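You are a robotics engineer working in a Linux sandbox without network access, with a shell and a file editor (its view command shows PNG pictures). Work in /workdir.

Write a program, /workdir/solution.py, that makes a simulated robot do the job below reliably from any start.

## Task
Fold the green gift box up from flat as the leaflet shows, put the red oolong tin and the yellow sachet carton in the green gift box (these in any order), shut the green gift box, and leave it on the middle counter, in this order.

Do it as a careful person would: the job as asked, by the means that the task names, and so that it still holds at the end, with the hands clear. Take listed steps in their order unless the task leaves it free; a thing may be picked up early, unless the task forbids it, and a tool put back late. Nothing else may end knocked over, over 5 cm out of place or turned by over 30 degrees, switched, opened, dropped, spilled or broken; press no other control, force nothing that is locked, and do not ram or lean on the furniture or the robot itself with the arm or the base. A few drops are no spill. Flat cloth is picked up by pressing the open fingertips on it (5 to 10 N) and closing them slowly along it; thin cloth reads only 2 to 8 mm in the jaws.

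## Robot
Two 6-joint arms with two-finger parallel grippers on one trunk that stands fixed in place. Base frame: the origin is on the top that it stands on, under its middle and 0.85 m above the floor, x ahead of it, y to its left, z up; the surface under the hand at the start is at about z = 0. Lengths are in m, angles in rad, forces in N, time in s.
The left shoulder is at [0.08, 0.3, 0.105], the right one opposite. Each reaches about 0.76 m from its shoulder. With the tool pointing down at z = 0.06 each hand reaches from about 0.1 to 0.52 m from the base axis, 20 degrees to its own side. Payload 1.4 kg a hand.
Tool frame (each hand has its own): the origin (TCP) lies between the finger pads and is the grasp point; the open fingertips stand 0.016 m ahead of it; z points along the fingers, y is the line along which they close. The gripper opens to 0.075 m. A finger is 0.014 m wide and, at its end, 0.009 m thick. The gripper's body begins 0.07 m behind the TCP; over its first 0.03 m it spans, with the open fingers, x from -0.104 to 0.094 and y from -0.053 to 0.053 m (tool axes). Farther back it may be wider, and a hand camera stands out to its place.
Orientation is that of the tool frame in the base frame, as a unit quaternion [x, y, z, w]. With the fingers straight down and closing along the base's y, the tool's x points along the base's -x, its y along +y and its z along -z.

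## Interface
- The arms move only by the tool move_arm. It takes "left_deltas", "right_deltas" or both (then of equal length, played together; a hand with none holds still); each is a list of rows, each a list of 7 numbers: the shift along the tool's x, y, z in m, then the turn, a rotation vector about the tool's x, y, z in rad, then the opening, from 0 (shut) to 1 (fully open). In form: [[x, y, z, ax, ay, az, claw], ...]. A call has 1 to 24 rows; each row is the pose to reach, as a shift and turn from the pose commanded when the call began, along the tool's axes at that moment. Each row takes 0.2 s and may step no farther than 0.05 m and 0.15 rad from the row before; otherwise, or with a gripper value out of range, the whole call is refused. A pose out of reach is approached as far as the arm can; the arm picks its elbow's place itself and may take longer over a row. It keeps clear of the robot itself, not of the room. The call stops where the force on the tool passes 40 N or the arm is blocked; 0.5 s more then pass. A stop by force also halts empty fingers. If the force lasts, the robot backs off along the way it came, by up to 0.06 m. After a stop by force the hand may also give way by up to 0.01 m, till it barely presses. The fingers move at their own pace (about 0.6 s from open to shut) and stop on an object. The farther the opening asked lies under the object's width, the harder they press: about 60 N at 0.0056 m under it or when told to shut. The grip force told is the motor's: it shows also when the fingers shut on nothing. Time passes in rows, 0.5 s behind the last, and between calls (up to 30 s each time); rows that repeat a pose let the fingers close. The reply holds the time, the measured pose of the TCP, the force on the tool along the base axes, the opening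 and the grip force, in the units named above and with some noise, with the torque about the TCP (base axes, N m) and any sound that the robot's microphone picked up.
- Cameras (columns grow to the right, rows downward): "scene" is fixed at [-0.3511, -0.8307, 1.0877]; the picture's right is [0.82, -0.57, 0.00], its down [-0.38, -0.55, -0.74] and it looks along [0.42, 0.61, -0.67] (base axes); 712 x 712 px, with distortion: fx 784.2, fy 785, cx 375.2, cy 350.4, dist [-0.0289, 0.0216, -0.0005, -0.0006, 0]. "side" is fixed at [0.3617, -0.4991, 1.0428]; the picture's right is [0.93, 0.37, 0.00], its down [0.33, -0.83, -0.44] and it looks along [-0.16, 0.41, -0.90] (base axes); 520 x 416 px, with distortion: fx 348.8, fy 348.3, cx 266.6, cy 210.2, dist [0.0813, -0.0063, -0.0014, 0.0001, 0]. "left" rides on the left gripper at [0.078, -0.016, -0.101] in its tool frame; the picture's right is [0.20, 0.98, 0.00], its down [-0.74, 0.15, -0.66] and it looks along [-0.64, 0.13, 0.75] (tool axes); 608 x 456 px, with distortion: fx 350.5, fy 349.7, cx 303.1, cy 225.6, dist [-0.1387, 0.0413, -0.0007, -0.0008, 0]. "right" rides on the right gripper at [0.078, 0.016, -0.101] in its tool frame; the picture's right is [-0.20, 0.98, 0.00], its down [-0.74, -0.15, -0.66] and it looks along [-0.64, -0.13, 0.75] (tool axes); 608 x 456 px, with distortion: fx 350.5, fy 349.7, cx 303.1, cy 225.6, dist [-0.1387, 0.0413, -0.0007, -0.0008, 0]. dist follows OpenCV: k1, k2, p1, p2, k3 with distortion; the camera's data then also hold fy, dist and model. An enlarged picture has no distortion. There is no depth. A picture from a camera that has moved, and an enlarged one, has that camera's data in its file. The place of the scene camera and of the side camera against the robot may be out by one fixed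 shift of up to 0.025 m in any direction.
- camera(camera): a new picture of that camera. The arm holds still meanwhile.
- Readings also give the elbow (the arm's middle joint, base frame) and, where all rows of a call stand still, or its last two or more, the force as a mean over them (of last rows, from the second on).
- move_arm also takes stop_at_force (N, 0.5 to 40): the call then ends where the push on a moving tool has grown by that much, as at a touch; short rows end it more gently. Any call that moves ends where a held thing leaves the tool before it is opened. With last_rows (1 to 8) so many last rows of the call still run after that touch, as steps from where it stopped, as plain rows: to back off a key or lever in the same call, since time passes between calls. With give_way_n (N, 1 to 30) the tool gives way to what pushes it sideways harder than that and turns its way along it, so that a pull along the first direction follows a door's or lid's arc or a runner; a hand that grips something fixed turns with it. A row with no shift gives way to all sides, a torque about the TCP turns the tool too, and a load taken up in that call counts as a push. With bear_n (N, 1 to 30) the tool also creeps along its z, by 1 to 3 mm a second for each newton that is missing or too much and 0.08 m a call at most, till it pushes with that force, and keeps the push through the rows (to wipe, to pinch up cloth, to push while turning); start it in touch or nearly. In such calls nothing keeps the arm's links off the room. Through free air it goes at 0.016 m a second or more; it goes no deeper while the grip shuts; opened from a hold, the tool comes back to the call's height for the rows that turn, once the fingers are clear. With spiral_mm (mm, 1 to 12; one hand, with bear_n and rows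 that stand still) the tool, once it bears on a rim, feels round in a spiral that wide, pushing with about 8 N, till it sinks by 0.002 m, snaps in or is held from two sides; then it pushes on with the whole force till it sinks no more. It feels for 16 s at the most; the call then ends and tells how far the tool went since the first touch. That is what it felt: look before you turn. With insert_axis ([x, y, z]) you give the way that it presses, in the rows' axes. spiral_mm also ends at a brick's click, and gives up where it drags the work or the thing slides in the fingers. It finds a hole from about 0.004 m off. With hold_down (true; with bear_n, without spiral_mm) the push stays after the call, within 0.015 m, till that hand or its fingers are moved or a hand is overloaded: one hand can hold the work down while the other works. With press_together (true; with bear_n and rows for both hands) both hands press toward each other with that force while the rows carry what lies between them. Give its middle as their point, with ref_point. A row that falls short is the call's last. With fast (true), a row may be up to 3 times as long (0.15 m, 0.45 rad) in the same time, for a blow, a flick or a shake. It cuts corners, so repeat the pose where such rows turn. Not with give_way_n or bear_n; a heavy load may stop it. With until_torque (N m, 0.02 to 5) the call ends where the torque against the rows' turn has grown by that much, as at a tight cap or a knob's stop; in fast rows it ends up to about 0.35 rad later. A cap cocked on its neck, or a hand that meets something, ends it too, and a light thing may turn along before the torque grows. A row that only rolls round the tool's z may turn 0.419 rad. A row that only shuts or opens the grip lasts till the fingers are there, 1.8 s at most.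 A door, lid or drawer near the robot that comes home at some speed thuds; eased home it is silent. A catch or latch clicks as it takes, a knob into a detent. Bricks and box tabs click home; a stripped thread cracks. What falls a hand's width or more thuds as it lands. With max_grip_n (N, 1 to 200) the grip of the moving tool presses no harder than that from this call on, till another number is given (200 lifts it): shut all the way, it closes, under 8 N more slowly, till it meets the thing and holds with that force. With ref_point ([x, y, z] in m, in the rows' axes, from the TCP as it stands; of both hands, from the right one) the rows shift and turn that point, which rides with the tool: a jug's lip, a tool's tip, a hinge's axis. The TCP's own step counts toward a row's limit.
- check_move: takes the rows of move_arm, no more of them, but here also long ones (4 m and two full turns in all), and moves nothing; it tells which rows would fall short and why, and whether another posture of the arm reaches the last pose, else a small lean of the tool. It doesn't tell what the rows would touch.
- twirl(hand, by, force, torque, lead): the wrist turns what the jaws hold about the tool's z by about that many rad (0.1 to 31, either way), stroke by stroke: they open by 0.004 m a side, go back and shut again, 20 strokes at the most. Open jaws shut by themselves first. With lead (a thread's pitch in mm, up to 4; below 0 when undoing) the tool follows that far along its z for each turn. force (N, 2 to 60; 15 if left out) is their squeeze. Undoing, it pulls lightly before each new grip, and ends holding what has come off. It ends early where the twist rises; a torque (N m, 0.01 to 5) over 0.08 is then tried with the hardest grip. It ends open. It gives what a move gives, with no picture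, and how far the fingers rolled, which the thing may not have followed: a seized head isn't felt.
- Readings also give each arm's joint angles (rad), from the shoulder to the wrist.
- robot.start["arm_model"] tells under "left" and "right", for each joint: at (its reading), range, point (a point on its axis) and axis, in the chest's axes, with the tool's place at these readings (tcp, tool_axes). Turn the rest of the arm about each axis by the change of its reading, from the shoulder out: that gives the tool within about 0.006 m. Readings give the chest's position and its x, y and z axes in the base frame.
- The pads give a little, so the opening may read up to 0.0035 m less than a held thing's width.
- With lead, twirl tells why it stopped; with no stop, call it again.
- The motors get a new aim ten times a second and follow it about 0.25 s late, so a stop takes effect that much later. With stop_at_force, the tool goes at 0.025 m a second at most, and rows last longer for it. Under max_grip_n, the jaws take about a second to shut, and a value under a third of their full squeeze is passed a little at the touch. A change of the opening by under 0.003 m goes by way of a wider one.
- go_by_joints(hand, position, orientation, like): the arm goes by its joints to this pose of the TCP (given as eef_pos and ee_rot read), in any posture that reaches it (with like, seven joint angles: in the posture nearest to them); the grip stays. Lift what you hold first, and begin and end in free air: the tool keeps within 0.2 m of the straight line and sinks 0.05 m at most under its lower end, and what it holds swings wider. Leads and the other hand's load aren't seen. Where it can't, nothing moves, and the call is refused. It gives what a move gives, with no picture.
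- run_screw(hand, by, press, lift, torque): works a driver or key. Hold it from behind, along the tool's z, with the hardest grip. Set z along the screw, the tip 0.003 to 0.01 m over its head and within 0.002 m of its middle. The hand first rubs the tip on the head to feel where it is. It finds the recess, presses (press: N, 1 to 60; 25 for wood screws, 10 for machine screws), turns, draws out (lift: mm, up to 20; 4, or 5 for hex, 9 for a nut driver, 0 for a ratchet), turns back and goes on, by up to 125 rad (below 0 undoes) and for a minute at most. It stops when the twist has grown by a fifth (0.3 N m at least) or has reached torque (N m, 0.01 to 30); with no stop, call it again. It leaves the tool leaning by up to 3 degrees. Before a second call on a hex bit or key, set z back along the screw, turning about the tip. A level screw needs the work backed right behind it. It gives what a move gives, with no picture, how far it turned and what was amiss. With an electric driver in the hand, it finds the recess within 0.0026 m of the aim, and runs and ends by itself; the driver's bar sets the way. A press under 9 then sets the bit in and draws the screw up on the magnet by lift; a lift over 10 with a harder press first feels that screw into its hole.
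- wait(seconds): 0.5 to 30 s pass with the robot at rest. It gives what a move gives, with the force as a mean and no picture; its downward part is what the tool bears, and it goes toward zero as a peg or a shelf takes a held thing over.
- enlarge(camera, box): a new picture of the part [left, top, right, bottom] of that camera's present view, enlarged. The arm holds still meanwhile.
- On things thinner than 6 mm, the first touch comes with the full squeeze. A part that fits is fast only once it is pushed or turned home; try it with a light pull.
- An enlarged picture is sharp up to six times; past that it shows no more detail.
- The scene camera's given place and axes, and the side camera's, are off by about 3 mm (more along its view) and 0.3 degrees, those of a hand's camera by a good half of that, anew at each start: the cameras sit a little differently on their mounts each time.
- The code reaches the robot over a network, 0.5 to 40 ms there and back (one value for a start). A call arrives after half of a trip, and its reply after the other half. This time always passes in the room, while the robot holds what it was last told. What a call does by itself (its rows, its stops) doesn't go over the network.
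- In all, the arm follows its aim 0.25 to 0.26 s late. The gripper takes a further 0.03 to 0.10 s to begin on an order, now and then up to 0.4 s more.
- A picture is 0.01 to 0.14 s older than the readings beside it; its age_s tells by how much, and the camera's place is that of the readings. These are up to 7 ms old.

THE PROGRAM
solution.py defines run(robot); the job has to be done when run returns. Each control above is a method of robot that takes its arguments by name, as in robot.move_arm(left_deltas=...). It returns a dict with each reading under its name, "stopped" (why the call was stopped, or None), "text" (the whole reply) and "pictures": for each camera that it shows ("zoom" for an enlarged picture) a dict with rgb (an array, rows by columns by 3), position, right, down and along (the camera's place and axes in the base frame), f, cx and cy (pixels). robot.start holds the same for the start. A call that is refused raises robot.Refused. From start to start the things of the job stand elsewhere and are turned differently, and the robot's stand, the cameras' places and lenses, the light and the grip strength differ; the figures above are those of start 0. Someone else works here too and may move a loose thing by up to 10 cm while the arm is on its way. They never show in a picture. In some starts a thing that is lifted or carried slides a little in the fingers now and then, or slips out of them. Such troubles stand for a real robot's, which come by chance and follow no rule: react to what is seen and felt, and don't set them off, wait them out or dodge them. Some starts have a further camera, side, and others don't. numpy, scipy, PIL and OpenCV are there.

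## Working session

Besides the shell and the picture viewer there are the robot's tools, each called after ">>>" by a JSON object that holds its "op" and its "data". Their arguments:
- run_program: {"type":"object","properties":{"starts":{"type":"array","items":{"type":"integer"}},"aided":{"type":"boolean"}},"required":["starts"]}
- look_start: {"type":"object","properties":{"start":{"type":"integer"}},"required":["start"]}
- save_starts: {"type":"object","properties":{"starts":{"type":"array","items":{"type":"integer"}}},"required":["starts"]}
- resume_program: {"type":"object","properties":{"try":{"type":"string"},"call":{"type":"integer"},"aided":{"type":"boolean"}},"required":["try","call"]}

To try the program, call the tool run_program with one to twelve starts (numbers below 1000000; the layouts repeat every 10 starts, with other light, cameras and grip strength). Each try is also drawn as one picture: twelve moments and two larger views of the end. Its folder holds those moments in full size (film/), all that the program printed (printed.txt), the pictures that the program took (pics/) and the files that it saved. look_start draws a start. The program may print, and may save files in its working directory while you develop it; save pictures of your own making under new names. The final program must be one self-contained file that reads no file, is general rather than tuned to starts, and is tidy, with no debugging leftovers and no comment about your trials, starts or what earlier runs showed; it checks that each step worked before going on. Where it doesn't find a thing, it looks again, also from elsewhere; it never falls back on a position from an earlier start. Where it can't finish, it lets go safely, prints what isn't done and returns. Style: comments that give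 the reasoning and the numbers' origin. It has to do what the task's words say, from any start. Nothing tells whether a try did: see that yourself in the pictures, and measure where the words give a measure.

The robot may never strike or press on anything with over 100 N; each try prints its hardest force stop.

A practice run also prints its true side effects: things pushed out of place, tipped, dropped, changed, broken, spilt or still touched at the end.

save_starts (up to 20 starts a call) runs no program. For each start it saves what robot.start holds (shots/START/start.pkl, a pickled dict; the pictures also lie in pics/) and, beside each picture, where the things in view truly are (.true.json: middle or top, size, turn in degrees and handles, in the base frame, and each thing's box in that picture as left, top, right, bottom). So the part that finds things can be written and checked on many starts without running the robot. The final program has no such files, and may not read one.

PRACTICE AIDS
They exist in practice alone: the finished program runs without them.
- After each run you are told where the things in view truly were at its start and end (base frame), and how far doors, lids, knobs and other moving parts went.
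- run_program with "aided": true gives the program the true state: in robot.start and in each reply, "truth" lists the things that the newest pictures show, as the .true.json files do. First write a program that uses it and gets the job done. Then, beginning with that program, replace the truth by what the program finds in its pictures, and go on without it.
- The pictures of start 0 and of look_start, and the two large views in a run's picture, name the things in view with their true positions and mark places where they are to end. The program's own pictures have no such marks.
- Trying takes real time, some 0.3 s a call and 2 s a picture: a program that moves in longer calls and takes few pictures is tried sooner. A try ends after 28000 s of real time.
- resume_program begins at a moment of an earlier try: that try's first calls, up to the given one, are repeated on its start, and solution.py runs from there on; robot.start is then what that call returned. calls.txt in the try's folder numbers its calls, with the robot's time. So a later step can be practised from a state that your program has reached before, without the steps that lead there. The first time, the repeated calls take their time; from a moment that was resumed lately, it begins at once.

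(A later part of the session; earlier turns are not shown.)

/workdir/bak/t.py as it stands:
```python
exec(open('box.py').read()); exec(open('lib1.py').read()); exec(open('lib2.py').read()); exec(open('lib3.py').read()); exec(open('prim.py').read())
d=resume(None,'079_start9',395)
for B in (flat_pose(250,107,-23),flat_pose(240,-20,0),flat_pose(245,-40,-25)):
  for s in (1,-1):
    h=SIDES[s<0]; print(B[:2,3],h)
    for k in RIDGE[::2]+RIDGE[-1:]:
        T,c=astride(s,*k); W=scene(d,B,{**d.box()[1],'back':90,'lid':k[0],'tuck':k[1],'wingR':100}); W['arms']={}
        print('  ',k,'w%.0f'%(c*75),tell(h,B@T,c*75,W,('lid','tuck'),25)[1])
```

```bash
cd /workdir; cat src/c_vision.py; cat dev/off.py dev/t.py
```

```text
# ---------------------------------------------------------------------------------- seeing

ITEMS = {'tin': np.array([88., 52, 17]), 'carton': np.array([94., 55, 17])}    # measured from pictures
LEAFLET_LEAN = .445    # it leans back by 24 degrees
CELL = 3               # pixels to a cell of the coarse maps

# Where each part lies in the estimated state: the box (shift, tilt, yaw), its creases, the fixed
# cameras (shift, turn) and the arms' calibrations.
SLOT = {'box': slice(0, 6), 'creases': slice(6, 22), 'scene': slice(22, 28), 'side': slice(28, 34),
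        'left': slice(34, 55), 'right': slice(55, 76)}
STATE = 76


def tint_of(rgb):
    """The camera's colour cast, from the pale surfaces that fill most of a picture."""
    pixels = rgb[::4, ::4].reshape(-1, 3) + 1.
    bright, dull = pixels.max(1), pixels.min(1)
    pale = pixels[(bright < 245) & (dull > 50) & (dull > .7 * bright)]
    return np.median(pale / pale.mean(1, keepdims=True), 0) if len(pale) > 200 else np.ones(3)


class View:
    """One picture, freed of distortion and colour cast, with maps of the colours that matter."""

    def __init__(self, picture, source, tint, robot_balls, reading=None, joints=None):
        self.source, self.joints = source, joints
        self.focal = np.array([picture['f'], picture.get('fy', picture['f'])])
        self.centre = np.array([picture['cx'], picture['cy']])
        axes = Rotation.from_matrix(np.c_[picture['right'], picture['down'], picture['along']]).as_matrix()
        self.given = pose(np.array(picture['position']) * 1e3, axes)
        self.mount = None if reading is None else inv(reading) @ self.given
        self.size = np.array(picture['rgb'].shape[1::-1])
        lens = np.array([[self.focal[0], 0, self.centre[0]], [0, self.focal[1], self.centre[1]], [0, 0, 1]])
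        maps = cv2.initUndistortRectifyMap(lens, np.array(picture.get('dist', [0] * 5), float), None, lens,
                                           tuple(map(int, self.size)), cv2.CV_32FC1)
        self.rgb = cv2.remap(np.ascontiguousarray(picture['rgb']), *maps, cv2.INTER_LINEAR, borderMode=cv2.BORDER_REPLICATE)
        r, g, b = cv2.split(cv2.GaussianBlur(np.float32(self.rgb), (0, 0), .7) / np.float32(tint) + 4)
        # Ratios of the channels hold in sun and shade alike; half-way up each ramp lies between
        # the thing's colour and the counter's grey or the cut edges' tan.
        over_red, over_blue = np.log(g / r), np.log(g / b)
        self.chroma = g - r
        self.colour = {'box': np.clip(np.minimum(over_red, 1.6 * over_blue) / .24, 0, 1),
                       'tin': np.clip((-over_red - np.maximum(over_blue, 0) - .05) / .25, 0, 1),
                       'carton': np.clip(np.minimum(over_blue + over_red - .1, 2 * (.5 + over_red)) / .3, 0, 1)}
        self.robot_balls = robot_balls
        self.pose = self.given
        self.hidden = self.weight = None

    def pixels(self, points):
        local = apply(inv(self.pose), points)
        return local[..., :2] / np.maximum(local[..., 2:], 8) * self.focal + self.centre

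    def rays(self, pixels):
        rays = np.c_[(pixels - self.centre) / self.focal, np.ones(len(pixels))] @ self.pose[:3, :3].T
        return rays / norm(rays, axis=1, keepdims=True)

    def sample(self, image, pixels, outside=0):
        at_ = np.float32(pixels).reshape(-1, 2)
        at_ = np.pad(at_, ((0, -len(at_) % 256 + 256), (0, 0))).reshape(-1, 256, 2)
        values = cv2.remap(image, at_, None, cv2.INTER_LINEAR, borderValue=outside)
        return values.ravel()[:pixels.size // 2].reshape(pixels.shape[:-1])

    def shrunk(self, image):
        w, h = self.size // CELL
        return cv2.resize(image[:h * CELL, :w * CELL], (int(w), int(h)), interpolation=cv2.INTER_AREA)

    def mask_robot(self):
        self.hidden = np.zeros(self.size[::-1], np.float32)
        depth = apply(inv(self.pose), self.robot_balls[:, :3])[:, 2]
        for centre, z, r in zip(self.pixels(self.robot_balls[:, :3]), depth, self.robot_balls[:, 3]):
            if z > r + 15 and abs(centre).max() < 3000:
                slant = np.hypot(1, norm((centre - self.centre) / self.focal))
                cv2.circle(self.hidden, tuple(map(int, centre)), int((1.1 * r + 3) * self.focal[0] / z * slant), 1, -1)

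    def scale(self, point):
        """mm to a pixel at that point."""
        return max(norm(point - self.pose[:3, 3]), 150) / self.focal[0]

    def draw(self, shapes, canvas=None):
        """Yields the coarse silhouette of each set of convex polygons."""
        empty = np.zeros(self.size[::-1] // CELL, np.float32) if canvas is None else canvas
        for polygons in np.int32(np.clip(((self.pixels(shapes) + .5) / CELL - .5) * 4, -30000, 30000)):
            canvas = empty.copy()
            for polygon in polygons:
                cv2.fillConvexPoly(canvas, polygon, 1, shift=2)
            yield canvas

    def overlap(self, shapes, weight, canvas=None):
        """For each set of polygons, the weight that it covers, in mm2."""
        area = (CELL * self.scale(shapes[0].reshape(-1, 3).mean(0))) ** 2
        return area * np.array([drawn.ravel() @ weight.ravel() for drawn in self.draw(shapes, canvas)])

    def evidence(self, thing, doubt=0):
        """+1 where the picture has the thing's colour, -1 where it has not, 0 behind the robot."""
        colour = self.colour[thing]
        return self.shrunk(colour * (1 - doubt) - (1 - colour) * (1 - self.hidden))


def grid(*axes):
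    return np.array(list(itertools.product(*axes)), float)


def climb(merit, start, steps, reach=2):
    """Coarse-to-fine search on a grid round the best point so far."""
    best = np.array(start, float)
    for step in steps:
        options = best + grid(*[range(-reach, reach + 1)] * len(best)) * step
        best = options[np.argmax(merit(options))]
    return best


def flats(options, z=0):
    """Poses on the counter from rows of x, y and yaw."""
    T = np.tile(up(z), (len(options), 1, 1))
    T[:, :3, :3], T[:, :2, 3] = swivel(2, np.radians(options[:, 2])), options[:, :2]
    return T


class World:
    """What is known of the box, the items, the leaflet, the cameras and the arms: a Kalman filter."""

    def __init__(self):
        self.state = np.r_[np.zeros(34), ARM_GUESS, ARM_GUESS]
        fixed = [14] * 3 + [.35] * 3    # as the task states for the fixed cameras
        self.covariance = np.diag(np.r_[np.ones(22), fixed, fixed, ARM_SPREAD, ARM_SPREAD] ** 2)
        self.items = {}        # name: pose of its middle, for those on the counter
        self.leaflet = None    # x of its foot, and the y of its two ends
        self.agreement = 0.

    @property
    def box(self):
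        x = self.state
        return pose(x[:3], spin([x[3], x[4], 0]) @ turn(Z, x[5]))

    @property
    def angles(self):
        return dict(zip(CREASES, self.state[SLOT['creases']]))

    def calibration(self, hand):
        return self.state[SLOT[hand]]

    def spread(self, crease):
        i = 6 + CREASES.index(crease)
        return self.covariance[i, i] ** .5

    def expect(self, box=None, angles=()):
        if box is not None:
            self.state[:6] = [*box[:2, 3], 0, 0, 0, bearing(box[:3, 0])]
        for name, angle in dict(angles).items():
            self.state[6 + CREASES.index(name)] = angle

    def forget(self, box_spread, crease_spreads):
        """The box may have moved: start it afresh, level on the counter, and keep the calibration."""
        self.state[2:5] = 0
        self.covariance[:22], self.covariance[:, :22] = 0, 0
        self.covariance[:22, :22] = np.diag(np.r_[box_spread, crease_spreads] ** 2.)

    def camera(self, view, state, wobble=np.zeros(6)):
        """True pose of a view's camera; wobble is what the calibration leaves unexplained in it."""
        part = state[SLOT[view.source]]
        if view.mount is None:
            return pose(view.given[:3, 3] + part[:3] + wobble[:3], spin(part[3:] + wobble[3:]) @ view.given[:3, :3])
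        tool = true_tool(view.source, part, view.joints)
        return pose(wobble[:3]) @ about(tool[:3, 3], wobble[3:]) @ tool @ view.mount @ pose(
            view.mount[:3, :3].T @ part[15:18], spin(part[18:]))

    def prepare(self, view, wobble=np.zeros(6)):
        view.pose = self.camera(view, self.state, wobble)
        view.mask_robot()
        view.hidden = np.maximum(view.hidden, np.maximum(view.colour['tin'], view.colour['carton'] ** 4))
        doubt = np.zeros_like(view.hidden)
        if self.leaflet is not None:    # its pictures are green too
            foot, right, left = self.leaflet
            sheet = [[foot + LEAFLET_LEAN * z, y, z] for z, ys in ((0, (right, left)), (265, (left, right)))
                     for y in np.linspace(*ys, 8)]
            cv2.fillConvexPoly(doubt, np.int32(np.clip(view.pixels(sheet), -9000, 9000)), .6)
        view.weight = view.evidence('box', doubt)

    # Coarse searches by silhouette: they bring the model within reach of the fit to edges.

    def place(self, views, steps, start=None):
        """Shifts and turns the box on the counter to where its silhouette fits best."""
        local = outlines(fold(self.angles))[0]
        start = self.state[[0, 1, 5]] if start is None else start

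        def merit(options):
            T = flats(options)
            shapes = np.einsum('kij,pcj->kpci', T[:, :3, :3], local) + T[:, None, None, :3, 3]
            return sum(view.overlap(shapes, view.weight) for view in views) - 3 * norm(options - start, axis=1)

        best = climb(merit, start, steps)
        self.state[[0, 1, 5]] = best
        return merit(best[None])[0]

    def aim(self, view):
        """The wobble that turns a hand camera's picture onto the box, before that arm is calibrated."""
        shapes, placed = outlines(fold(self.angles, self.box)), view.pose
        pivot = true_tool(view.source, self.calibration(view.source), view.joints)[:3, 3]

        def merit(options):
            turned = [apply(about(placed[:3, 3], -placed[:3, :3] @ option), shapes[0]) for option in options]
            return view.overlap(np.array(turned), view.weight) - 10 * norm(options, axis=1)

        vector = placed[:3, :3] @ climb(merit, NIL, (4, 1.5))
        return np.r_[apply(about(placed[:3, 3], vector), pivot) - pivot, vector]

    def scan(self, views, creases, expected):
        """Tries one crease, or two together, through their range: the faces must lie on green, and
        the cut edges, which show a panel even in front of another one, must not."""
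        step = 2 if len(creases) == 1 else 6
        options = grid(*[np.arange(-24, 161, step) if len(creases) == 1 else np.arange(-6, 127, step)] * len(creases))
        moving = HANGS_ON[:, [CREASES.index(name) for name in creases]].any(1)
        still = [name for name, moves in zip(NAMES, moving) if not moves]
        poses = fold({**self.angles, **dict(zip(creases, options.T))}, self.box)
        shapes = outlines(poses, [name for name in NAMES if name not in still])
        rim = np.flatnonzero(moving[RIM_PANEL])[::len(creases) ** 2]
        frames = np.stack([poses[NAMES[i]] for i in RIM_PANEL[rim]], 1)
        points = np.einsum('knij,nj->kni', frames[..., :3, :3], RIM_POINT[rim]) + frames[..., :3, 3]
        outward = np.einsum('knij,nj->kni', frames[..., :3, :3], RIM_OUT[rim])
        merit = -25 * np.minimum(((options - [expected[name] for name in creases]) / 20) ** 2, 2).sum(1)
        for view in views:
            rest = next(view.draw(outlines(poses, still)))
            merit += view.overlap(shapes, view.weight, rest)
            rays = points - view.pose[:3, 3]
            far = norm(rays, axis=2)
            rays /= far[..., None]
            pixels = view.pixels(points)
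            green = view.sample(view.colour['box'], pixels, .5)
            gain = np.maximum(-np.sum(rays * outward, 2), 0) * view.sample(rest, pixels / CELL)
            gain *= (1 - green) * (1 - view.sample(view.hidden, pixels)) - green
            counts = np.nonzero(gain)
            gain[counts] *= cast(poses, view.pose[:3, 3], rays[counts], still)[0] > far[counts] - 2
            merit += 2 * CARD * RIM_STEP * len(creases) ** 2 * gain.sum(1)
        self.expect(angles=zip(creases, options[np.argmax(merit)]))

    # The fine fit.

    @staticmethod
    def edges(view, poses):
        """The rim points where this view should show a green face bordering on something else."""
        eye = view.pose[:3, 3]
        frames = np.array([poses[name] for name in NAMES])[RIM_PANEL]
        side = np.sign(np.sum((eye - frames[:, :3, 3]) * frames[:, :3, 2], 1) - CARD / 2)
        local = RIM_POINT + np.outer(side * CARD / 2, Z)
        points = np.einsum('nij,nj->ni', frames[:, :3, :3], local) + frames[:, :3, 3]
        outward = np.einsum('nij,nj->ni', frames[:, :3, :3], RIM_OUT)
        pixels = view.pixels(points)
        along = view.pixels(points + np.cross(outward, frames[:, :3, 2])) - pixels
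        normal = np.c_[-along[:, 1], along[:, 0]] / (norm(along, axis=1, keepdims=True) + 1e-9)
        normal *= np.sign(np.sum(normal * (view.pixels(points + outward) - pixels), 1))[:, None]
        keep = np.flatnonzero((pixels > 6).all(1) & (pixels < view.size - 7).all(1) & (norm(along, axis=1) > .15)
                              & (view.sample(view.hidden, pixels + 5 * normal) < .5))
        probes = np.r_[pixels[keep] - 2.5 * normal[keep], pixels[keep] + 2 * normal[keep]]
        _, who, face = (part.reshape(2, -1) for part in cast(poses, eye, view.rays(probes)))
        keep = keep[(who[0] == RIM_PANEL[keep]) & face[0] & ~face[1]]
        return RIM_PANEL[keep], local[keep], normal[keep]

    @staticmethod
    def seek(view, pixels, normal, reach):
        """How far along each normal the green ends (pixels), and whether it does so within reach."""
        steps = np.arange(-np.ceil(reach) - 4, np.ceil(reach) + 4.1, .5)
        line = pixels[:, None] + steps[:, None] * normal[:, None]
        green, chroma = view.sample(view.colour['box'], line), view.sample(view.chroma, line)
        ends = (green[:, 3:-13] > .5) & (np.minimum(green[:, 10:-6], green[:, 13:-3]) < .5)
        strength = np.sqrt(np.maximum(chroma[:, 6:-10] - chroma[:, 10:-6], 0)) * ends * (1 - .5 * abs(steps[8:-8]) / (reach + 1))
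        rows, best = np.arange(len(line)), np.argmax(strength, 1)
        near = best[:, None] + np.arange(4, 12)
        slope = np.maximum(chroma[rows[:, None], near] - chroma[rows[:, None], near + 1], 0) ** 2 + 1e-9
        return np.sum(slope * (steps[near] + .25), 1) / slope.sum(1), strength[rows, best] > 0

    def fit(self, views, prior, reaches=(7, 4.5, 3, 2, 2), wobbles=None):
        """Fits the whole state to the edges in these views, starting from the present state. Returns the
        share of the expected edges that was found."""
        size = STATE + 6 * len(views)
        loose = [[.2] * 3 + [.01] * 3 if view.mount is None else [.7] * 3 + [.25] * 3 for view in views]
        known = np.diag(np.r_[np.zeros(STATE), np.ravel(loose) ** -2.])
        known[:STATE, :STATE] = np.linalg.inv(self.covariance)
        prior = np.r_[prior, np.zeros(size - STATE)]
        x = np.r_[self.state, np.zeros(size - STATE) if wobbles is None else np.ravel(wobbles)]
        own = [np.arange(STATE + 6 * i, STATE + 6 * i + 6) for i in range(len(views))]
        motions = [self.camera_motion(view, x, columns) for view, columns in zip(views, own)]
        for round_, reach in enumerate(reaches):
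            self.state = x[:STATE]
            poses = fold(self.angles, self.box)
            for view, columns in zip(views, own):
                view.pose = self.camera(view, x, x[columns])
            if round_ % 2 == 0:
                edges = [self.edges(view, poses) for view in views]
            parts = [self.residuals(view, poses, *found, motion, reach) for view, found, motion in zip(views, edges, motions)]
            error, slopes = np.concatenate([part[0] for part in parts]), np.vstack([part[1] for part in parts])
            change = np.zeros(size)
            for _ in range(4):    # Cauchy weights; an edge point counts as good to about 1 mm
                weight = 1 / (1 + ((error + slopes @ change) / max(.6, reach / 4)) ** 2)
                information = known + (slopes.T * weight) @ slopes
                change = np.linalg.solve(information, known @ (prior - x) - (slopes.T * weight) @ error)
            x = x + change
        self.state, self.covariance = x[:STATE], np.linalg.inv(information)[:STATE, :STATE]
        self.found = int(np.sum(abs(error + slopes @ change) < 1))
        return self.found / (sum(len(found[0]) for found in edges) + 10)

    def camera_motion(self, view, x, columns):
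        """How each entry of the state shifts and turns a view's camera: 6 x entries, in mm and degrees."""
        motion, base = np.zeros((6, len(x))), self.camera(view, x, x[columns])
        for i in np.r_[np.arange(STATE)[SLOT[view.source]], columns]:
            nudged = x + .1 * (np.arange(len(x)) == i)
            moved = self.camera(view, nudged, nudged[columns])
            motion[:, i] = np.r_[moved[:3, 3] - base[:3, 3], rotvec(moved[:3, :3] @ base[:3, :3].T)] / .1
        return motion

    def residuals(self, view, poses, panels, local, normal, motion, reach):
        """Distances (mm) from the model's edges to those seen, and their slopes over the state."""
        frames = np.array([poses[name] for name in NAMES])[panels]
        points = np.einsum('nij,nj->ni', frames[:, :3, :3], local) + frames[:, :3, 3]
        shift, found = self.seek(view, view.pixels(points), normal, reach / view.scale(self.state[:3]) + .5)
        points, normal, panels = points[found], normal[found], panels[found]
        seen = apply(inv(view.pose), points)
        across = np.c_[normal, -np.sum(normal * seen[:, :2], 1) / seen[:, 2]] @ view.pose[:3, :3].T

        def rigid(pivot):
            return np.c_[across, np.radians(np.cross(points - pivot, across))]

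        slopes = -rigid(view.pose[:3, 3]) @ motion
        slopes[:, :6] = rigid(self.state[:3])
        moment = rigid(NIL)[:, 3:]
        for i, name in enumerate(CREASES):
            point, axis = apply(poses[name], HINGE[name][0]), poses[name][:3, :3] @ HINGE[name][1]
            slopes[:, 6 + i] = HANGS_ON[panels, i] * (moment @ axis + np.radians(across @ np.cross(point, axis)))
        return -shift[found] * seen[:, 2] / view.focal[0], slopes

    def update(self, views, doubtful=()):
        """Fits the box to new views. The doubtful creases are searched through their whole range; if the
        edges then agree badly, so is the box's place, and at last every crease."""
        for view in views:
            self.prepare(view)
        expected, start, covariance, best = self.angles, self.state.copy(), self.covariance, None
        for effort in range(3):
            names = CREASES if effort == 2 else [name for name in CREASES if name in doubtful]
            self.state, self.covariance = (start if effort < 2 else best[1]).copy(), covariance.copy()
            for view in views:
                view.pose = self.camera(view, self.state)
            if effort:
                self.place(views, [[14, 14, 6], [5, 5, 2]] if effort == 1 else [[30, 30, 12], [10, 10, 4], [4, 4, 1.5]])
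            for name in names:
                child = next((other for other in names if PANELS[other][0] == name and name[:3] in ('out', 'bac')
                              and other[:3] in ('top', 'lid')), None)
                if child:
                    self.scan(views, [name, child], expected)
                self.scan(views, [name], expected)
            self.forget([10, 10, .4, .5, .5, 4], [8 if name in names else 4 for name in CREASES])
            agreement = self.fit(views, np.r_[self.state[:22], start[22:]])
            if best is None or agreement > best[0] + .02:
                best = agreement, self.state, self.covariance
            if best[0] > GOOD_FIT:
                break
        self.agreement, self.state, self.covariance = best
        if self.agreement < GOOD_FIT:    # a poor fit must not spoil the calibration
            self.state[22:], self.covariance[22:, 22:] = start[22:], covariance[22:, 22:]

    def find_blank(self, views):
        """Searches the counter in front of the robot for the flat blank."""
        for view in views:
            self.prepare(view)
        local = outlines(fold({}))[0]
        options = grid(range(0, 321, 40), range(-200, 281, 40), range(-180, 180, 20))
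        T = flats(options)
        shapes = np.einsum('kij,pcj->kpci', T[:, :3, :3], local) + T[:, None, None, :3, 3]
        merit = sum(view.overlap(shapes, view.weight) for view in views)
        steps = [[12, 12, 6], [4, 4, 2]]
        self.place(views, steps, max(options[np.argsort(-merit)[:4]], key=lambda start: self.place(views, steps, start)))
        self.forget([50, 50, .05, .03, .03, 20], np.full(16, .2))
        self.agreement = self.fit(views, self.state.copy(), (20, 12, 7, 4, 3, 2, 2))

    def calibrate(self, view):
        """Takes in a hand camera's picture of the blank while that lies still."""
        state, covariance = self.state.copy(), self.covariance
        self.prepare(view)
        wobble = self.aim(view)
        self.prepare(view, wobble)
        self.agreement = self.fit([view], state, (12, 8, 5, 3, 2, 2), [wobble])
        if self.agreement < GOOD_FIT or self.found < 50:
            self.state, self.covariance = state, covariance
            return False
        return True

    def find_leaflet(self, views):
        """The leaning plane on which the green pictures seen from several places coincide."""
        spots = grid(range(-400, 601, 6), range(15, 230, 6))
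        poses, best = fold(self.angles, self.box), (0, None)
        for view in views:
            self.prepare(view)
            blank = cv2.resize(next(view.draw(outlines(poses))), tuple(map(int, view.size)))
            known = 1 - np.maximum(view.hidden, cv2.dilate(blank, np.ones((13, 13))))
            view.marks = known * view.colour['box'], known * (1 - view.colour['box'])
        for foot in range(280, 560, 4):
            points = np.c_[foot + LEAFLET_LEAN * spots[:, 1], spots]
            green, plain = np.array([[view.sample(mark, view.pixels(points)) for mark in view.marks] for view in views]).sum(0)
            votes = green * (green - 1 - plain) / (green + plain + 1)
            if np.maximum(votes, 0).sum() > best[0]:
                ys = spots[(votes > .3), 0]
                best = np.maximum(votes, 0).sum(), (foot, *np.percentile(ys, [1, 99]) + [-40, 40]) if len(ys) > 20 else None
        self.leaflet = best[1]

    def find_item(self, views, name, near=None, height=0):
        """Pose of the tin or the carton on the counter (or, near a point, that much above it), or None."""
        half = ITEMS[name] / 2
        corners = grid((-1, 1), (-1, 1), (-1, 1)) * half
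        faces = corners[[[1, 3, 7, 5], [0, 1, 3, 2], [4, 5, 7, 6], [0, 1, 5, 4], [2, 3, 7, 6]]]
        weights, blobs = [], []
        for view in views:
            view.pose = self.camera(view, self.state)
            view.mask_robot()
            weights.append(view.evidence(name))
            weights[-1] *= np.where(weights[-1] < 0, .4, 1)    # print and glare break up its colour
            spots = cv2.morphologyEx(np.uint8(weights[-1] > .3), cv2.MORPH_OPEN, np.ones((2, 2)))
            _, _, stats, middles = cv2.connectedComponentsWithStats(spots)
            for area, ray in zip(stats[1:, 4], view.rays(middles[1:] * CELL + 1)):
                point = view.pose[:3, 3] + ray * (height + 12 - view.pose[2, 3]) / min(ray[2], -.01)
                within = -50 < point[0] < 550 and abs(point[1]) < 620 if near is None else norm((point - near)[:2]) < 60
                if within:
                    blobs.append((area * (CELL * view.scale(point)) ** 2, *point[:2]))
        if not blobs or max(blobs)[0] < 150:
            return None

        def merit(options):
            T = flats(options, height + half[2])
            shapes = np.einsum('kij,pcj->kpci', T[:, :3, :3], faces) + T[:, None, None, :3, 3]
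            return sum(view.overlap(shapes, weight) for view, weight in zip(views, weights))

        options = grid(range(-30, 31, 10), range(-30, 31, 10), range(0, 180, 20)) + [*max(blobs)[1:], 0]
        best = climb(merit, options[np.argmax(merit(options))], [[4, 4, 6], [1.5, 1.5, 2]])
        return flats(best[None], height + half[2])[0] if merit(best[None])[0] > 600 else None


GOOD_FIT = .72    # share of the expected edges found, when the model is right


# offline helpers for the new program
import sys,glob,pickle,json,time,os
for _f in sorted(glob.glob('/workdir/src/*.py')): exec(compile(open(_f).read(),_f,'exec'))
np.set_printoptions(precision=1,suppress=True,linewidth=200)
TRUE={'front wall':'front','back wall':'back','lid':'lid','tuck flap':'tuck'}
for _s,_k in (('left','L'),('right','R')): TRUE.update({_s+' '+a:b+_k for a,b in (('front ear','front ear'),('back ear','back ear'),('lid wing','wing'),('outer wall','outer'),('wall top','top'),('inner wall','inner'))})
def from_truth(th):
    b=th['green gift box']; return np.array([b['centre'][0]*1e3,b['centre'][1]*1e3,b['yaw']+90]),{v:th['green gift box '+k]['now'] for k,v in TRUE.items() if 'green gift box '+k in th}
def rd(r,h): return pose(np.array(r[h+'_eef_pos'])*1e3,Rotation.from_quat(r[h+'_ee_rot']).as_matrix())
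def mkview(W,r,pic,src,tint):
    qs={h:inverse(h,rd(r,h))[0] for h in HANDS}
    bl=[np.c_[apply(footing(h,W.calibration(h)),balls(h,qs[h]+offsets(h,W.calibration(h),qs[h]),r[h+'_gripper_width']*1e3)[0]),RADII] for h in HANDS]
    bl.append(np.c_[np.linspace(*POST,14),np.full(14,22)]); bl.append([[0,0,20,50]])
    return View(pic,src,tint,np.vstack(bl),*((rd(r,src),qs[src]) if src in HANDS else ()))
def shot(s):
    r=pickle.load(open('/workdir/shots/%d/start.pkl'%s,'rb')); th={}
    for f in sorted(glob.glob('/workdir/shots/%d/pics/*.true.json'%s)):
        j=json.load(open(f)); j=j if isinstance(j,list) else j.get('things',j)
        for t in j: th[t['name']]=t
    return r,th
def paint(W,v):
    im=(255*(v.rgb/255)**.7).astype(np.uint8).copy(); im[v.hidden>.5]=im[v.hidden>.5]*[.7,.7,1]
    poses=fold(W.angles,W.box); fr=np.array([poses[n] for n in NAMES])[RIM_PANEL]; P=np.einsum('nij,nj->ni',fr[:,:3,:3],RIM_POINT)+fr[:,:3,3]
    for p in v.pixels(P):
        if abs(p).max()<3000: cv2.circle(im,tuple(map(int,p)),0,(255,0,255),-1)
    i,L,n=W.edges(v,poses); fr=np.array([poses[n] for n in NAMES])[i]
    for p in v.pixels(np.einsum('nij,nj->ni',fr[:,:3,:3],L)+fr[:,:3,3]): cv2.circle(im,tuple(map(int,p)),1,(255,0,0),-1)
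    return im
def sheet(ims,cols=3,w=600,out='/tmp/m.png'):
    ims=[cv2.resize(i,(w,int(w*i.shape[0]/i.shape[1])),interpolation=cv2.INTER_AREA) for i in ims]; h=max(i.shape[0] for i in ims)
    S=np.zeros((h*-(-len(ims)//cols),w*min(cols,len(ims)),3),np.uint8)
    for j,i in enumerate(ims): S[j//cols*h:j//cols*h+i.shape[0],j%cols*w:j%cols*w+w]=i if i.ndim==3 else i[...,None]
    cv2.imwrite(out,S[...,::-1])
exec(open('off.py').read())
for s in range(10):
    r,th=shot(s); W=World(); t=time.process_time()
    V={k:mkview(W,r,p,k,tint_of(p['rgb'])) for k,p in r['pictures'].items()}; F=[V[k] for k in ('scene','side') if k in V]
    W.find_blank(F); t1=time.process_time()-t; b,_=from_truth(th); o=''
    for n,k in (('tin','red oolong tin'),('carton','yellow sachet carton')):
        T=W.find_item(F,n); o+=' %s %s'%(n,None if T is None else np.r_[T[:2,3]-np.array(th[k]['centre'][:2])*1e3-(W.state[:2]-b[:2]),(bearing(T[:3,0])-th[k]['yaw']+90)%180-90].round())
    W.find_leaflet(list(V.values()))
    print(s,len(F),W.state[[0,1,5]]-b,'%.2f'%W.agreement,W.found,o,W.leaflet and np.round(W.leaflet),'%.1f %.1f'%(t1,time.process_time()-t))
```

```bash
cd /workdir; cat dev/lib1.py dev/lib2.py dev/lib3.py
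```

```text
import json, pickle, time, glob
np.set_printoptions(precision=1, suppress=True, linewidth=200)
SIDES = ('left', 'right')
X, Y, Z = np.eye(3)
def unit(v): return np.asarray(v, float) / np.linalg.norm(v)
def turn(axis, deg): return rot(unit(axis) * np.radians(deg))
def rv(R): return Rot.from_matrix(R).as_rotvec()
def tool(z, x):
    z = unit(z); x = unit(x - z * np.dot(x, z)); return np.c_[x, np.cross(z, x), z]
def lean(d, t): return unit(d) * np.sin(np.radians(t)) - Z * np.cos(np.radians(t))
def at(p, R, tip=(0, 0, 16)): return pose(np.asarray(p, float) - R @ tip, R)
def about(c, axis, deg): R = turn(axis, deg); return pose(c - R @ c, R)
def mix(A, B, f): return pose(A[:3, 3] + f * (B[:3, 3] - A[:3, 3]), A[:3, :3] @ rot(f * rv(A[:3, :3].T @ B[:3, :3])))
def reading(r, h): return pose(np.array(r[h + '_eef_pos']) * 1e3, Rot.from_quat(r[h + '_ee_rot']).as_matrix())
FOOT = {'left': np.array([60., 300, 105]), 'right': np.array([60., -300, 105])}
L1, L2, BEND, L4, L5, OFF = 264., 252.3, .2403, 74., 166.4, 43.9
LO = np.array([-2.58, -1.5359, .0349, -1.5359, -1.5359, -2.0595]); HI = np.array([2.58, 2.0595, 3.0543, 1.5359, 1.5359, 2.0595])
def rz(a): c, s = np.cos(a), np.sin(a); return np.array([[c, -s, 0], [s, c, 0], [0, 0, 1]])
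def ry(a): c, s = np.cos(a), np.sin(a); return np.array([[c, 0, s], [0, 1, 0], [-s, 0, c]])
def rx(a): c, s = np.cos(a), np.sin(a); return np.array([[1, 0, 0], [0, c, -s], [0, s, c]])
def canon(h, j):
    m = -1 if h == 'left' else 1
    return np.array([m * j[0], j[1], j[3], j[4], m * (j[5] - np.pi / 2), m * j[6]])
def fk(h, q, full=False):
    A = rz(q[0]); S = FOOT[h] + A @ [20, 0, 0]
    E = S + A @ ry(q[1]) @ [0, 0, L1]
    W = E + A @ ry(q[1] + q[2] - BEND) @ [0, 0, L2]
    B = A @ ry(q[1] + q[2] + q[3]); P5 = W + B @ [0, 0, L4]
    R = B @ rx(q[4]) @ rz(q[5]); p = P5 + R @ [OFF, 0, L5]
    return (pose(p, R), S, E, W, P5, A, B) if full else pose(p, R)
def ik(h, T):
    p, R = T[:3, 3], T[:3, :3]
    P5 = p - R @ [OFF, 0, L5] - FOOT[h]
    q1 = np.arctan2(P5[1], P5[0]); M = rz(-q1) @ R
    q5 = -np.arcsin(M[1, 2]); pitch = np.arctan2(M[0, 2], M[2, 2]) % (2 * np.pi)
    q6 = np.arctan2(M[1, 0], M[1, 1])
    r = np.hypot(P5[0], P5[1]) - 20 - L4 * np.sin(pitch); z = P5[2] - L4 * np.cos(pitch)
    c = (r * r + z * z - L1 * L1 - L2 * L2) / (2 * L1 * L2)
    e = np.arccos(np.clip(c, -1, 1)); q2 = np.arctan2(r, z) - np.arctan2(L2 * np.sin(e), L1 + L2 * np.cos(e))
    q = np.array([q1, q2, e + BEND, pitch - q2 - e - BEND, q5, q6])
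    return q, min(np.min(q - LO), np.min(HI - q), (.97 - c) * 4)
class Short(Exception): pass
class Dev:
    def __init__(s, robot):
        s.s0 = robot.start; s.r = robot; s.log = []; s.n = 0; s.last = robot.start; s.truth = {}; s.keep = {}
        s.cmd = {h: reading(robot.start, h) for h in SIDES}; s.claw = {h: 1. for h in SIDES}
        s.note(robot.start, 'start')
    def note(s, r, what, **kw):
        if 'left_eef_pos' in r: s.last = r
        for t in r.get('truth', []) or []: s.truth[t['name']] = t
        e = {k: v for k, v in r.items() if k != 'pictures'}
        e.update(what=what, n=s.n, kw=kw, state=pickle.dumps((s.cmd, s.claw, s.keep)), pics=list(r.get('pictures', {})))
        s.log.append(e)
    def save(s): pickle.dump(s.log, open('log.pkl', 'wb'))
    def call(s, name, **kw):
        if s.log: s.log[-1]['state'] = s.state0 if hasattr(s, 'state0') else pickle.dumps((s.cmd, s.claw, s.keep))
        s.__dict__.pop('state0', None)
        s.n += 1; r = getattr(s.r, name)(**kw); s.note(r, name, **kw)
        for l in r['text'].split('\n'):
            if any(w in l for w in ('sound', 'click', 'heard', 'thud', 'short', 'clear')): print('NOTE', s.n, l[:250])
        return r
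    def mark(s): s.__dict__.setdefault('state0', pickle.dumps((s.cmd, s.claw, s.keep)))
    def read(s, h): return reading(s.last, h)
    def width(s, h): return s.last[h + '_gripper_width'] * 1e3
    def show(s, h, tag=''):
        C, M = s.cmd[h], s.read(h)
        print(s.n, tag, h[0], 't%.0f' % s.last['time_s'], 'at', M[:3, 3], 'lag', M[:3, 3] - C[:3, 3], np.degrees(rv(M[:3, :3] @ C[:3, :3].T)), 'F', np.round(s.last[h + '_wrist_force']), 'w%.1f' % s.width(h), 'g%.0f' % s.last[h + '_finger_force'], (s.last['stopped'] or '')[:80])
    def joints(s, h, T):
        s.state0 = pickle.dumps((s.cmd, s.claw, s.keep)); s.cmd[h] = T.copy()
        return s.call('go_by_joints', hand=h, position=(T[:3, 3] / 1e3).tolist(), orientation=Rot.from_matrix(T[:3, :3]).as_quat().tolist())
    def go(s, step=40, rad=.14, hold=0, **kw):
        ways = {h: kw.pop(h) for h in SIDES if h in kw}; rows = {h: [] for h in ways}
        cur = {h: (s.cmd[h], s.claw[h]) for h in ways}
        for i in range(len(next(iter(ways.values())))):
            nxt = {}
            for h in ways:
                w = ways[h][i]; w = w if isinstance(w, tuple) else (w, None)
                nxt[h] = tuple(c if x is None else x for c, x in zip(cur[h], w))
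            k = max(1, *[int(np.ceil(max(np.linalg.norm(nxt[h][0][:3, 3] - cur[h][0][:3, 3]) / step, np.linalg.norm(rv(cur[h][0][:3, :3].T @ nxt[h][0][:3, :3])) / rad) - 1e-9)) for h in ways])
            for j in range(1, k + 1):
                for h in ways: rows[h].append((mix(cur[h][0], nxt[h][0], j / k), cur[h][1] + j / k * (nxt[h][1] - cur[h][1])))
            cur = nxt
        for h in ways: rows[h] += [rows[h][-1]] * hold
        for a in range(0, len(next(iter(rows.values()))), 24):
            args = {}; s.mark()
            for h in ways:
                part = rows[h][a:a + 24]; I = inv(s.cmd[h])
                args[h + '_deltas'] = [[*map(float, (I @ T)[:3, 3] / 1e3), *map(float, rv((I @ T)[:3, :3])), float(np.clip(c, 0, 1))] for T, c in part]
                s.cmd[h], s.claw[h] = part[-1]
            r = s.call('move_arm', **args, **kw)
            if 'out of reach' in r['text']: raise Short()
            if r['stopped']:
                print('STOP', s.n, r['stopped'][:130])
                for h in SIDES: s.cmd[h] = s.read(h)
                break
        return r
    def look(s, h): return Cam(s.call('camera', camera=h)['pictures'][h])
    def zoom(s, p, size=200, cam='scene'):
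        c = Cam(s.s0['pictures'][cam]); x, y = c.pix(np.array(p, float)); k = c.f[0] * size / np.linalg.norm(p - c.T[:3, 3]) / 2; W, H = c.size
        return s.call('enlarge', camera=cam, box=[int(max(0, x - k)), int(max(0, y - k * H / W)), int(min(W, x + k)), int(min(H, y + k * H / W))])
    def box(s): return from_truth(s.truth.values())
    def changed(s, a):
        old = s.__dict__.setdefault('shown', {}); new = {n: v for n, v in sorted(a.items()) if abs(v - old.get(n, 0)) > 1.4}; old.update(new)
        return ' '.join('%s=%.0f' % x for x in new.items())
    def angles(s):
        B, a = s.box(); b = s.truth['green gift box']
        return '%s %.0f t%s | ' % (np.array(b['centre']) * 1e3, b['yaw'] + 90, b['tilt']) + s.changed(a)
def resume(robot, name, n):
    f = glob.glob('/workdir/runs/%s*' % name)[0]; log = pickle.load(open(f + '/log.pkl', 'rb'))
    d = Dev.__new__(Dev); d.r = robot; d.n = n; d.log = [x for x in log if x['n'] <= n]; d.truth = {}
    d.cmd, d.claw, d.keep = pickle.loads(d.log[-1]['state'])
    for x in d.log:
        if 'left_eef_pos' in x: d.last = x
        for t in x.get('truth', []) or []: d.truth[t['name']] = t
    d.s0 = pickle.load(open('/workdir/shots/%s/start.pkl' % f.split('start')[-1].split('_')[0], 'rb'))
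    return d
SLACK = np.radians([.35, .2, .35, 1.35, .52, .48])
GIVE = 1 / np.array([200, 400, 280, 14, 15, 10.])
TIP = np.array([0, 0, 16.]); NIL = np.zeros(3)
def up(z): return pose([0, 0, z])
def D(a): return np.array([np.cos(np.radians(a)), np.sin(np.radians(a)), 0])
def ori(az, t, cam): return turn(np.cross(D(az), Z), t) @ tool(-Z, D(cam))
def gravq(h, q):
    T, S, E, W, P5, A, B = fk(h, q, True); ax = [Z, A[:, 1], A[:, 1], A[:, 1], B[:, 0], T[:3, 2]]; pt = [FOOT[h], S, E, W, P5, P5]
    ms = [(1.2, (S + E) / 2, 2), (1., (E + W) / 2, 3), (.5, (W + P5) / 2, 4), (.4, P5, 5), (.8, P5 + T[:3, 2] * 70, 6)]
    return np.array([sum(9.81 * m * ((p - pt[j])[0] * ax[j][1] - (p - pt[j])[1] * ax[j][0]) for m, p, k in ms if j < k) / 1e3 for j in range(6)])
def off(h, y, q): return np.radians(y[:6] + np.r_[0, y[9:13], 0] * gravq(h, q))
def stand(h, y): R = rot(np.radians([*y[16:18], 0])); return pose(FOOT[h] - R @ FOOT[h] + y[13:16], R)
def real(h, y, q): return stand(h, y) @ fk(h, q + off(h, y, q))
def levers(h, q):
    T, S, E, W, P5, A, B = fk(h, q, True); ax = np.array([Z, A[:, 1], A[:, 1], A[:, 1], B[:, 0], T[:3, 2]])
    return np.cross(ax, apply(T, TIP) - np.array([FOOT[h], S, E, W, P5, P5])) / 1e3
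def flex(y): return np.radians([0, *y[9:13], 0])
def load(d, h):
    "joint torques beyond friction, from how far the joints trail their command"
    e = ik(h, d.cmd[h])[0] - ik(h, d.read(h))[0]; return np.sign(e) * np.maximum(abs(e) - SLACK, 0) / GIVE
def true(d, h):
    y = d.keep['cal'][h]; return real(h, y, ik(h, d.read(h))[0] - flex(y) * load(d, h))
def way(w): w = w if isinstance(w, tuple) else (w,); return w + (None,) * (3 - len(w))
def move(d, step=35, rad=.08, hold=0, ff=True, **kw):
    "waypoints: pose or (pose, claw, force that the tip is to exert); None keeps the last"
    ways = {h: kw.pop(h) for h in SIDES if h in kw}; K = d.keep; d.mark(); moved = list(ways)
    for h in K.pop('stale', []): ways.setdefault(h, [None] * len(ways[moved[0]]))
    rows = {h: [] for h in ways}
    for h in ways: K.setdefault('aim', {}).setdefault(h, true(d, h)); K.setdefault('dir', {}).setdefault(h, np.zeros(6)); K.setdefault('F', {}).setdefault(h, NIL)
    cur = {h: (K['aim'][h], d.claw[h], K['F'][h]) for h in ways}
    for i in range(len(next(iter(ways.values())))):
        nxt = {h: tuple(c if x is None else x for c, x in zip(cur[h], way(ways[h][i]))) for h in ways}
        k = max(1, *[int(np.ceil(max(np.linalg.norm(nxt[h][0][:3, 3] - cur[h][0][:3, 3]) / step, np.linalg.norm(rv(cur[h][0][:3, :3].T @ nxt[h][0][:3, :3])) / rad, np.linalg.norm((nxt[h][2] - cur[h][2]) * np.array([1, 1, .2])) / 2) - 1e-9)) for h in ways])
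        for j in range(1, k + 1):
            for h in ways: rows[h].append((mix(cur[h][0], nxt[h][0], j / k), *[cur[h][m] + j / k * (nxt[h][m] - cur[h][m]) for m in (1, 2)]))
        cur = nxt
    out = {}
    for h in ways:
        y = K['cal'][h]; qr = K.setdefault('q', {}).get(h, ik(h, d.read(h))[0]); e = K['dir'][h]; out[h] = []; low = 9
        for T, c, F in rows[h]:
            q, m = ik(h, inv(stand(h, y)) @ T); q = q - off(h, y, q)
            go = abs(q - qr) > .0015
            e = np.where(go, np.sign(q - qr), e * .5); qr = np.where(go, q, qr)
            q = q + e * SLACK * ff + (GIVE + flex(y)) * (levers(h, q) @ F); low = min(low, m + .1, (HI - q).min(), (q - LO).min())
            out[h].append((fk(h, q), c))
        if low < .03: print('!! reach', h, round(low, 2))
        K['dir'][h] = e; K['aim'][h] = cur[h][0]; K['F'][h] = cur[h][2]; K['q'][h] = qr
    r = d.go(step=49, rad=.148, hold=hold, **out, **kw)
    if r['stopped']:
        for h in moved: K['aim'][h] = true(d, h); K['F'][h] = NIL
        K['stale'] = [h for h in SIDES if h not in moved]
    return r
def lifted(h, T, z):
    for k in range(12):
        U = up(max(0, z - T[2, 3])) @ T; rad = unit((U[:3, 3] - FOOT[h]) * [1, 1, 0])
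        U[:3, :3] = turn(np.cross(rad, Z), 4 * k) @ U[:3, :3]
        if ik(h, U)[1] > .12: return U
    return U
def travel(d, h, T, claw=None, up=100):
    "up, over by joints, down"
    A = d.keep.get('aim', {}).get(h, true(d, h)); a, b = lifted(h, A, up), lifted(h, T, up); qa, qb = ik(h, a)[0], ik(h, b)[0]
    if np.linalg.norm(A[:3, 3] - T[:3, 3]) < 60: return move(d, **{h: [(T, claw)]})
    n = int(np.ceil(max(np.linalg.norm(a[:3, 3] - b[:3, 3]) / 33, np.linalg.norm(rv(a[:3, :3].T @ b[:3, :3])) / .075))) + 1; mid = []
    for f in np.linspace(0, 1, n)[1:]:
        M = fk(h, qa + f * (qb - qa)); M[2, 3] = a[2, 3] + f * (b[2, 3] - a[2, 3]); mid.append((M, claw))
    return move(d, **{h: [a] + mid + [(T, claw)]})
def home(d, h, z=130): travel(d, h, pose([300, 290 if h == 'left' else -290, 130], np.diag([-1., 1, -1])), up=z)
def seen(d, h):
    "box pose in this hand's calibrated frame (truth angles)"
    cam = d.look(h); M = d.read(h); T = true(d, h)
    cam.T = T @ pose(d.keep['cal'][h][6:9]) @ inv(M) @ cam.T
    B, a = d.box(); C, x, m, n, uv = fitcam(cam, B, a, T[:3, 3], ks=(14, 8, 5, 4))
    print(d.n, 'seen', h[0], x[:3], np.degrees(x[3:]), '%.2f' % m, n)
    return pose(-x[:3]) @ B if m < .5 and n > 30 else B
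def spin(k, a):
    R = np.zeros((len(a), 3, 3)); i, j = (k + 1) % 3, (k + 2) % 3
    R[:, k, k] = 1; R[:, i, i] = R[:, j, j] = np.cos(a); R[:, j, i] = np.sin(a); R[:, i, j] = -np.sin(a); return R
def _hand():
    finger = [(x, r, 16 - b, r + 1) for b, r, back, n in ((4, 4, 3, 2), (13, 4, 8, 2), (24, 4.5, 19, 3), (37, 7, 30, 3), (52, 9, 45, 4), (68, 11, 77, 5)) for x in np.linspace(-back, 7 - r, n)]
    body = [(x, y, -79, 15) for x in np.linspace(-90, -4, 5) for y in (-35, -12, 12, 35)]
    body += [(-44, 0, z, 34) for z in (-112, -140)] + [(80, 0, -114, 30), (15, 0, -115, 16), (42, 0, -115, 16)]
    return np.array(finger, float), np.array(body, float)
FINGER, PALM = _hand()
RADII = np.r_[FINGER[:, 3], FINGER[:, 3], PALM[:, 3], 35, 44, 62, [38] * 10, [48] * 2]
NHAND = 2 * len(FINGER) + len(PALM)
def balls(h, Q, w):
    "centres of the balls that stand for arm and hand, for each row of joint angles; w is the opening"
    Q = np.atleast_2d(Q); A = spin(2, Q[:, 0]); link = lambda a: A @ spin(1, a)
    S = FOOT[h] + A[:, :, 0] * 20; E = S + link(Q[:, 1])[:, :, 2] * L1; W = E + link(Q[:, 1] + Q[:, 2] - BEND)[:, :, 2] * L2
    B = link(Q[:, 1:4].sum(1)); P5 = W + B[:, :, 2] * L4; R = B @ spin(0, Q[:, 4]) @ spin(2, Q[:, 5])
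    F = FINGER[:, :3] + [0, w / 2, 0]; H = np.r_[F, F * [1, -1, 1], PALM[:, :3]] + [OFF, 0, L5]
    arm = [P5, P5 - 62 * B[:, :, 0], W + link(Q[:, 1] + Q[:, 2]) @ [14, 0, 4]] + [W + f * (E - W) for f in (.2, .4, .6, .8, 1)] + [E + f * (S - E) for f in (.2, .4, .6, .8, 1)] + [0 * S + FOOT[h] - z * Z for z in (35, 70)]
    return np.concatenate([P5[:, None] + H @ R.transpose(0, 2, 1), np.stack(arm, 1)], 1)
FAR = np.array([cv2.distanceTransform(np.pad((RASTER[::4, ::4] != i).astype(np.uint8), 80, constant_values=1), cv2.DIST_L2, 5) for i in range(len(NAMES))])
def apart(P, Q, rp, rq):
    return (np.sqrt(np.maximum((P * P).sum(-1)[..., None] + (Q * Q).sum(-1)[..., None, :] - 2 * P @ np.swapaxes(Q, -1, -2), 0)) - rq).min(-1) - rp
PAD = np.r_[[7] * 2 * len(FINGER), [0] * 20, 9, 9, 15, 0, 0, 0, 0, -7]
def rod(P, a, b):
    u = b - a; t = np.clip(((P - a) * u).sum(-1) / (u * u).sum(-1), 0, 1); return np.linalg.norm(P - a - t[..., None] * u, axis=-1)
def room(h, Q, w, world):
    "gap from each ball to each obstacle, by name"
    P = balls(h, Q, w)[:, :NHAND + 8]; r = RADII[:NHAND + 8]; out = {}
    for i, n in enumerate(NAMES):
        L = apply(inv(world['box'][n]), P)
        side = FAR[i][np.clip(L[..., 1] + 310, 0, 619).astype(int), np.clip(L[..., 0] + 200, 0, 559).astype(int)]
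        out[n] = np.hypot(side, np.maximum(abs(L[..., 2] - CARD / 2) - CARD / 2, 0)) - r
    for n, (T, half) in world['items'].items(): out[n] = np.linalg.norm(np.maximum(abs(apply(inv(T), P)) - half, 0), axis=-1) - r
    out['counter'] = P[..., 2] - r
    out['leaflet'] = (world['leaflet'] + .45 * P[..., 2] - P[..., 0]) * .91 - r - 5
    A = balls(h, Q, 75); P75 = A[:, :NHAND + 3]; F = FOOT[h]
    out['body'] = np.min([rod(P75, F - 100 * Z, F - 31 * Z) - 62, rod(P75, A[:, NHAND + 12, None], A[:, NHAND + 7, None]) - 45, rod(P75, 26 * Z, 27 * Z) - 50,
                          rod(P75, np.array([16, 0, 60]), np.array([-116, 0, 400])) - 19, np.linalg.norm(P75 - [-17, F[1], -2], axis=-1) - 138], 0) - r[:NHAND + 3] - PAD
    for k, (q, width) in world['arms'].items():
        if k != h: out['other arm'] = apart(P, balls(k, q, width), r, RADII) - 8
    return out
def least(gaps): return np.min([g.min(1) for g in gaps.values()], 0)
def plan(h, q0, q1, w, world, want=14):
    "joint path with room all along: straight if that will do, else bent at two points found by random search"
    f = np.linspace(0, 1, 31); reach = np.array([300, 350, 300, 240, 170, 80.])
    def paths(V):
        K = np.concatenate([np.zeros((len(V), 1, 6)), V, np.zeros((len(V), 1, 6))], 1)
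        bend = np.array([np.interp(f, [0, .2, .5, .8, 1], e) for e in np.eye(5)])
        return q0 + f[:, None] * (q1 - q0) + np.einsum('kf,nkj->nfj', bend, K)
    ends = np.minimum(least(room(h, [q0, q1], w, world)), want)
    def cost(V):
        Q = paths(V); gap = least(room(h, Q.reshape(-1, 6), w, world)).reshape(len(V), -1)
        step = np.linalg.norm(np.diff(Q, axis=1) * reach, axis=2); s = np.c_[np.zeros(len(V)), np.cumsum(step, 1)]
        need = np.minimum(want, np.minimum(ends[0] + .12 * s, ends[1] + .12 * (s[:, -1:] - s)))
        lack = np.maximum(need - gap, 0) + 300 * np.maximum(np.maximum(LO + .05 - Q, Q - HI + .05), 0).sum(2)
        return s[:, -1] + (lack[:, 1:] * (step + 10)).sum(1) * 2, lack.max(1)
    rng = np.random.default_rng(0); V = np.zeros((1, 3, 6)); c, lack = cost(V); spread = np.ones((3, 6)) * 70 / reach
    for it in range(30):
        if lack[0] < 1 and (it == 0 or it > 4): break
        U = V[0] + (rng.normal(size=(24, 3, 6)) * .6 + rng.normal(size=(24, 1, 6)) * .8) * spread * rng.choice([.15, .4, 1], (24, 1, 1))
        U = np.r_[V[:1], U, V[:1] * .85]; c, lack = cost(U); o = np.argsort(c); V, lack = U[o], lack[o]
    return paths(V[:1])[0], lack[0]
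def scene(d, B=None, ang=None):
    b, a = d.box(); items = {}
    for n in ('red oolong tin', 'yellow sachet carton'):
        t = d.truth[n]; items[n] = (pose(np.array(t['centre']) * 1e3, rz(np.radians(t['yaw']))), np.array(t['size']) * 500)
    return dict(box=fold(b if B is None else B, a if ang is None else ang), items=items, leaflet=d.keep.get('leaflet', 400), arms={k: (ik(k, d.keep.get('aim', {}).get(k, d.read(k)))[0], 75 * d.claw[k]) for k in SIDES})
def travel(d, h, T, claw=None, up=None):
    A = d.keep.get('aim', {}).get(h, true(d, h)); c = d.claw[h] if claw is None else claw; t = time.process_time()
    Q, lack = plan(h, ik(h, A)[0], ik(h, T)[0], 75 * max(c, d.claw[h]), scene(d))
    if lack > 3: print('!! tight route', h, '%.0f' % lack, '%.1fs' % (time.process_time() - t))
    Ts = [fk(h, q) for q in Q]; keep = [Ts[0]]
    for a, b in zip(Ts[1:], Ts[2:]):
        if np.linalg.norm(b[:3, 3] - keep[-1][:3, 3]) > 34 or np.linalg.norm(rv(b[:3, :3].T @ keep[-1][:3, :3])) > .11: keep.append(a)
    return move(d, rad=.115, **{h: [(K, c) for K in keep[1:] + [T]]})
def tell(h, T, w, world, skip=(), near=12):
    q, m = ik(h, T); g = room(h, q, w, world); tips = np.r_[FINGER[:, 2], FINGER[:, 2]] > -near - 1
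    o = {n: (np.r_[v[0, :len(tips)][~tips], v[0, len(tips):]] if n in skip or n == 'counter' else v[0]).min() for n, v in g.items()}; o['ik'] = m * 150
    return o, 'q%s ' % np.degrees(q).round().astype(int) + ' '.join('%s:%.0f' % x for x in sorted(o.items(), key=lambda x: x[1])[:4] if x[1] < 30)
def best(d, h, B, pts, states, skip, oris=None, n=3):
    k = 'left' if h == 'right' else 'right'; out = []; Ws = []
    for a, T, w in states: W = scene(d, B, a); W['arms'][k] = (ik(k, T)[0], w); Ws.append(W)
    for p in pts:
        for o in oris or [(az, t, (az + 180 + c) % 360) for az in range(0, 360, 20) for t in (15, 28, 40) for c in (-90, -60, -30, 0, 30, 60, 90)]:
            H = at(apply(B, p), B[:3, :3] @ ori(*o))
            if ik(h, H)[1] < .15: continue
            out.append((*min((round(float(v), 1), m) for W in Ws for m, v in tell(h, H, 0, W, skip, 25)[0].items()), p, o))
    for x in sorted(out, reverse=True)[:n]: print(x)
```

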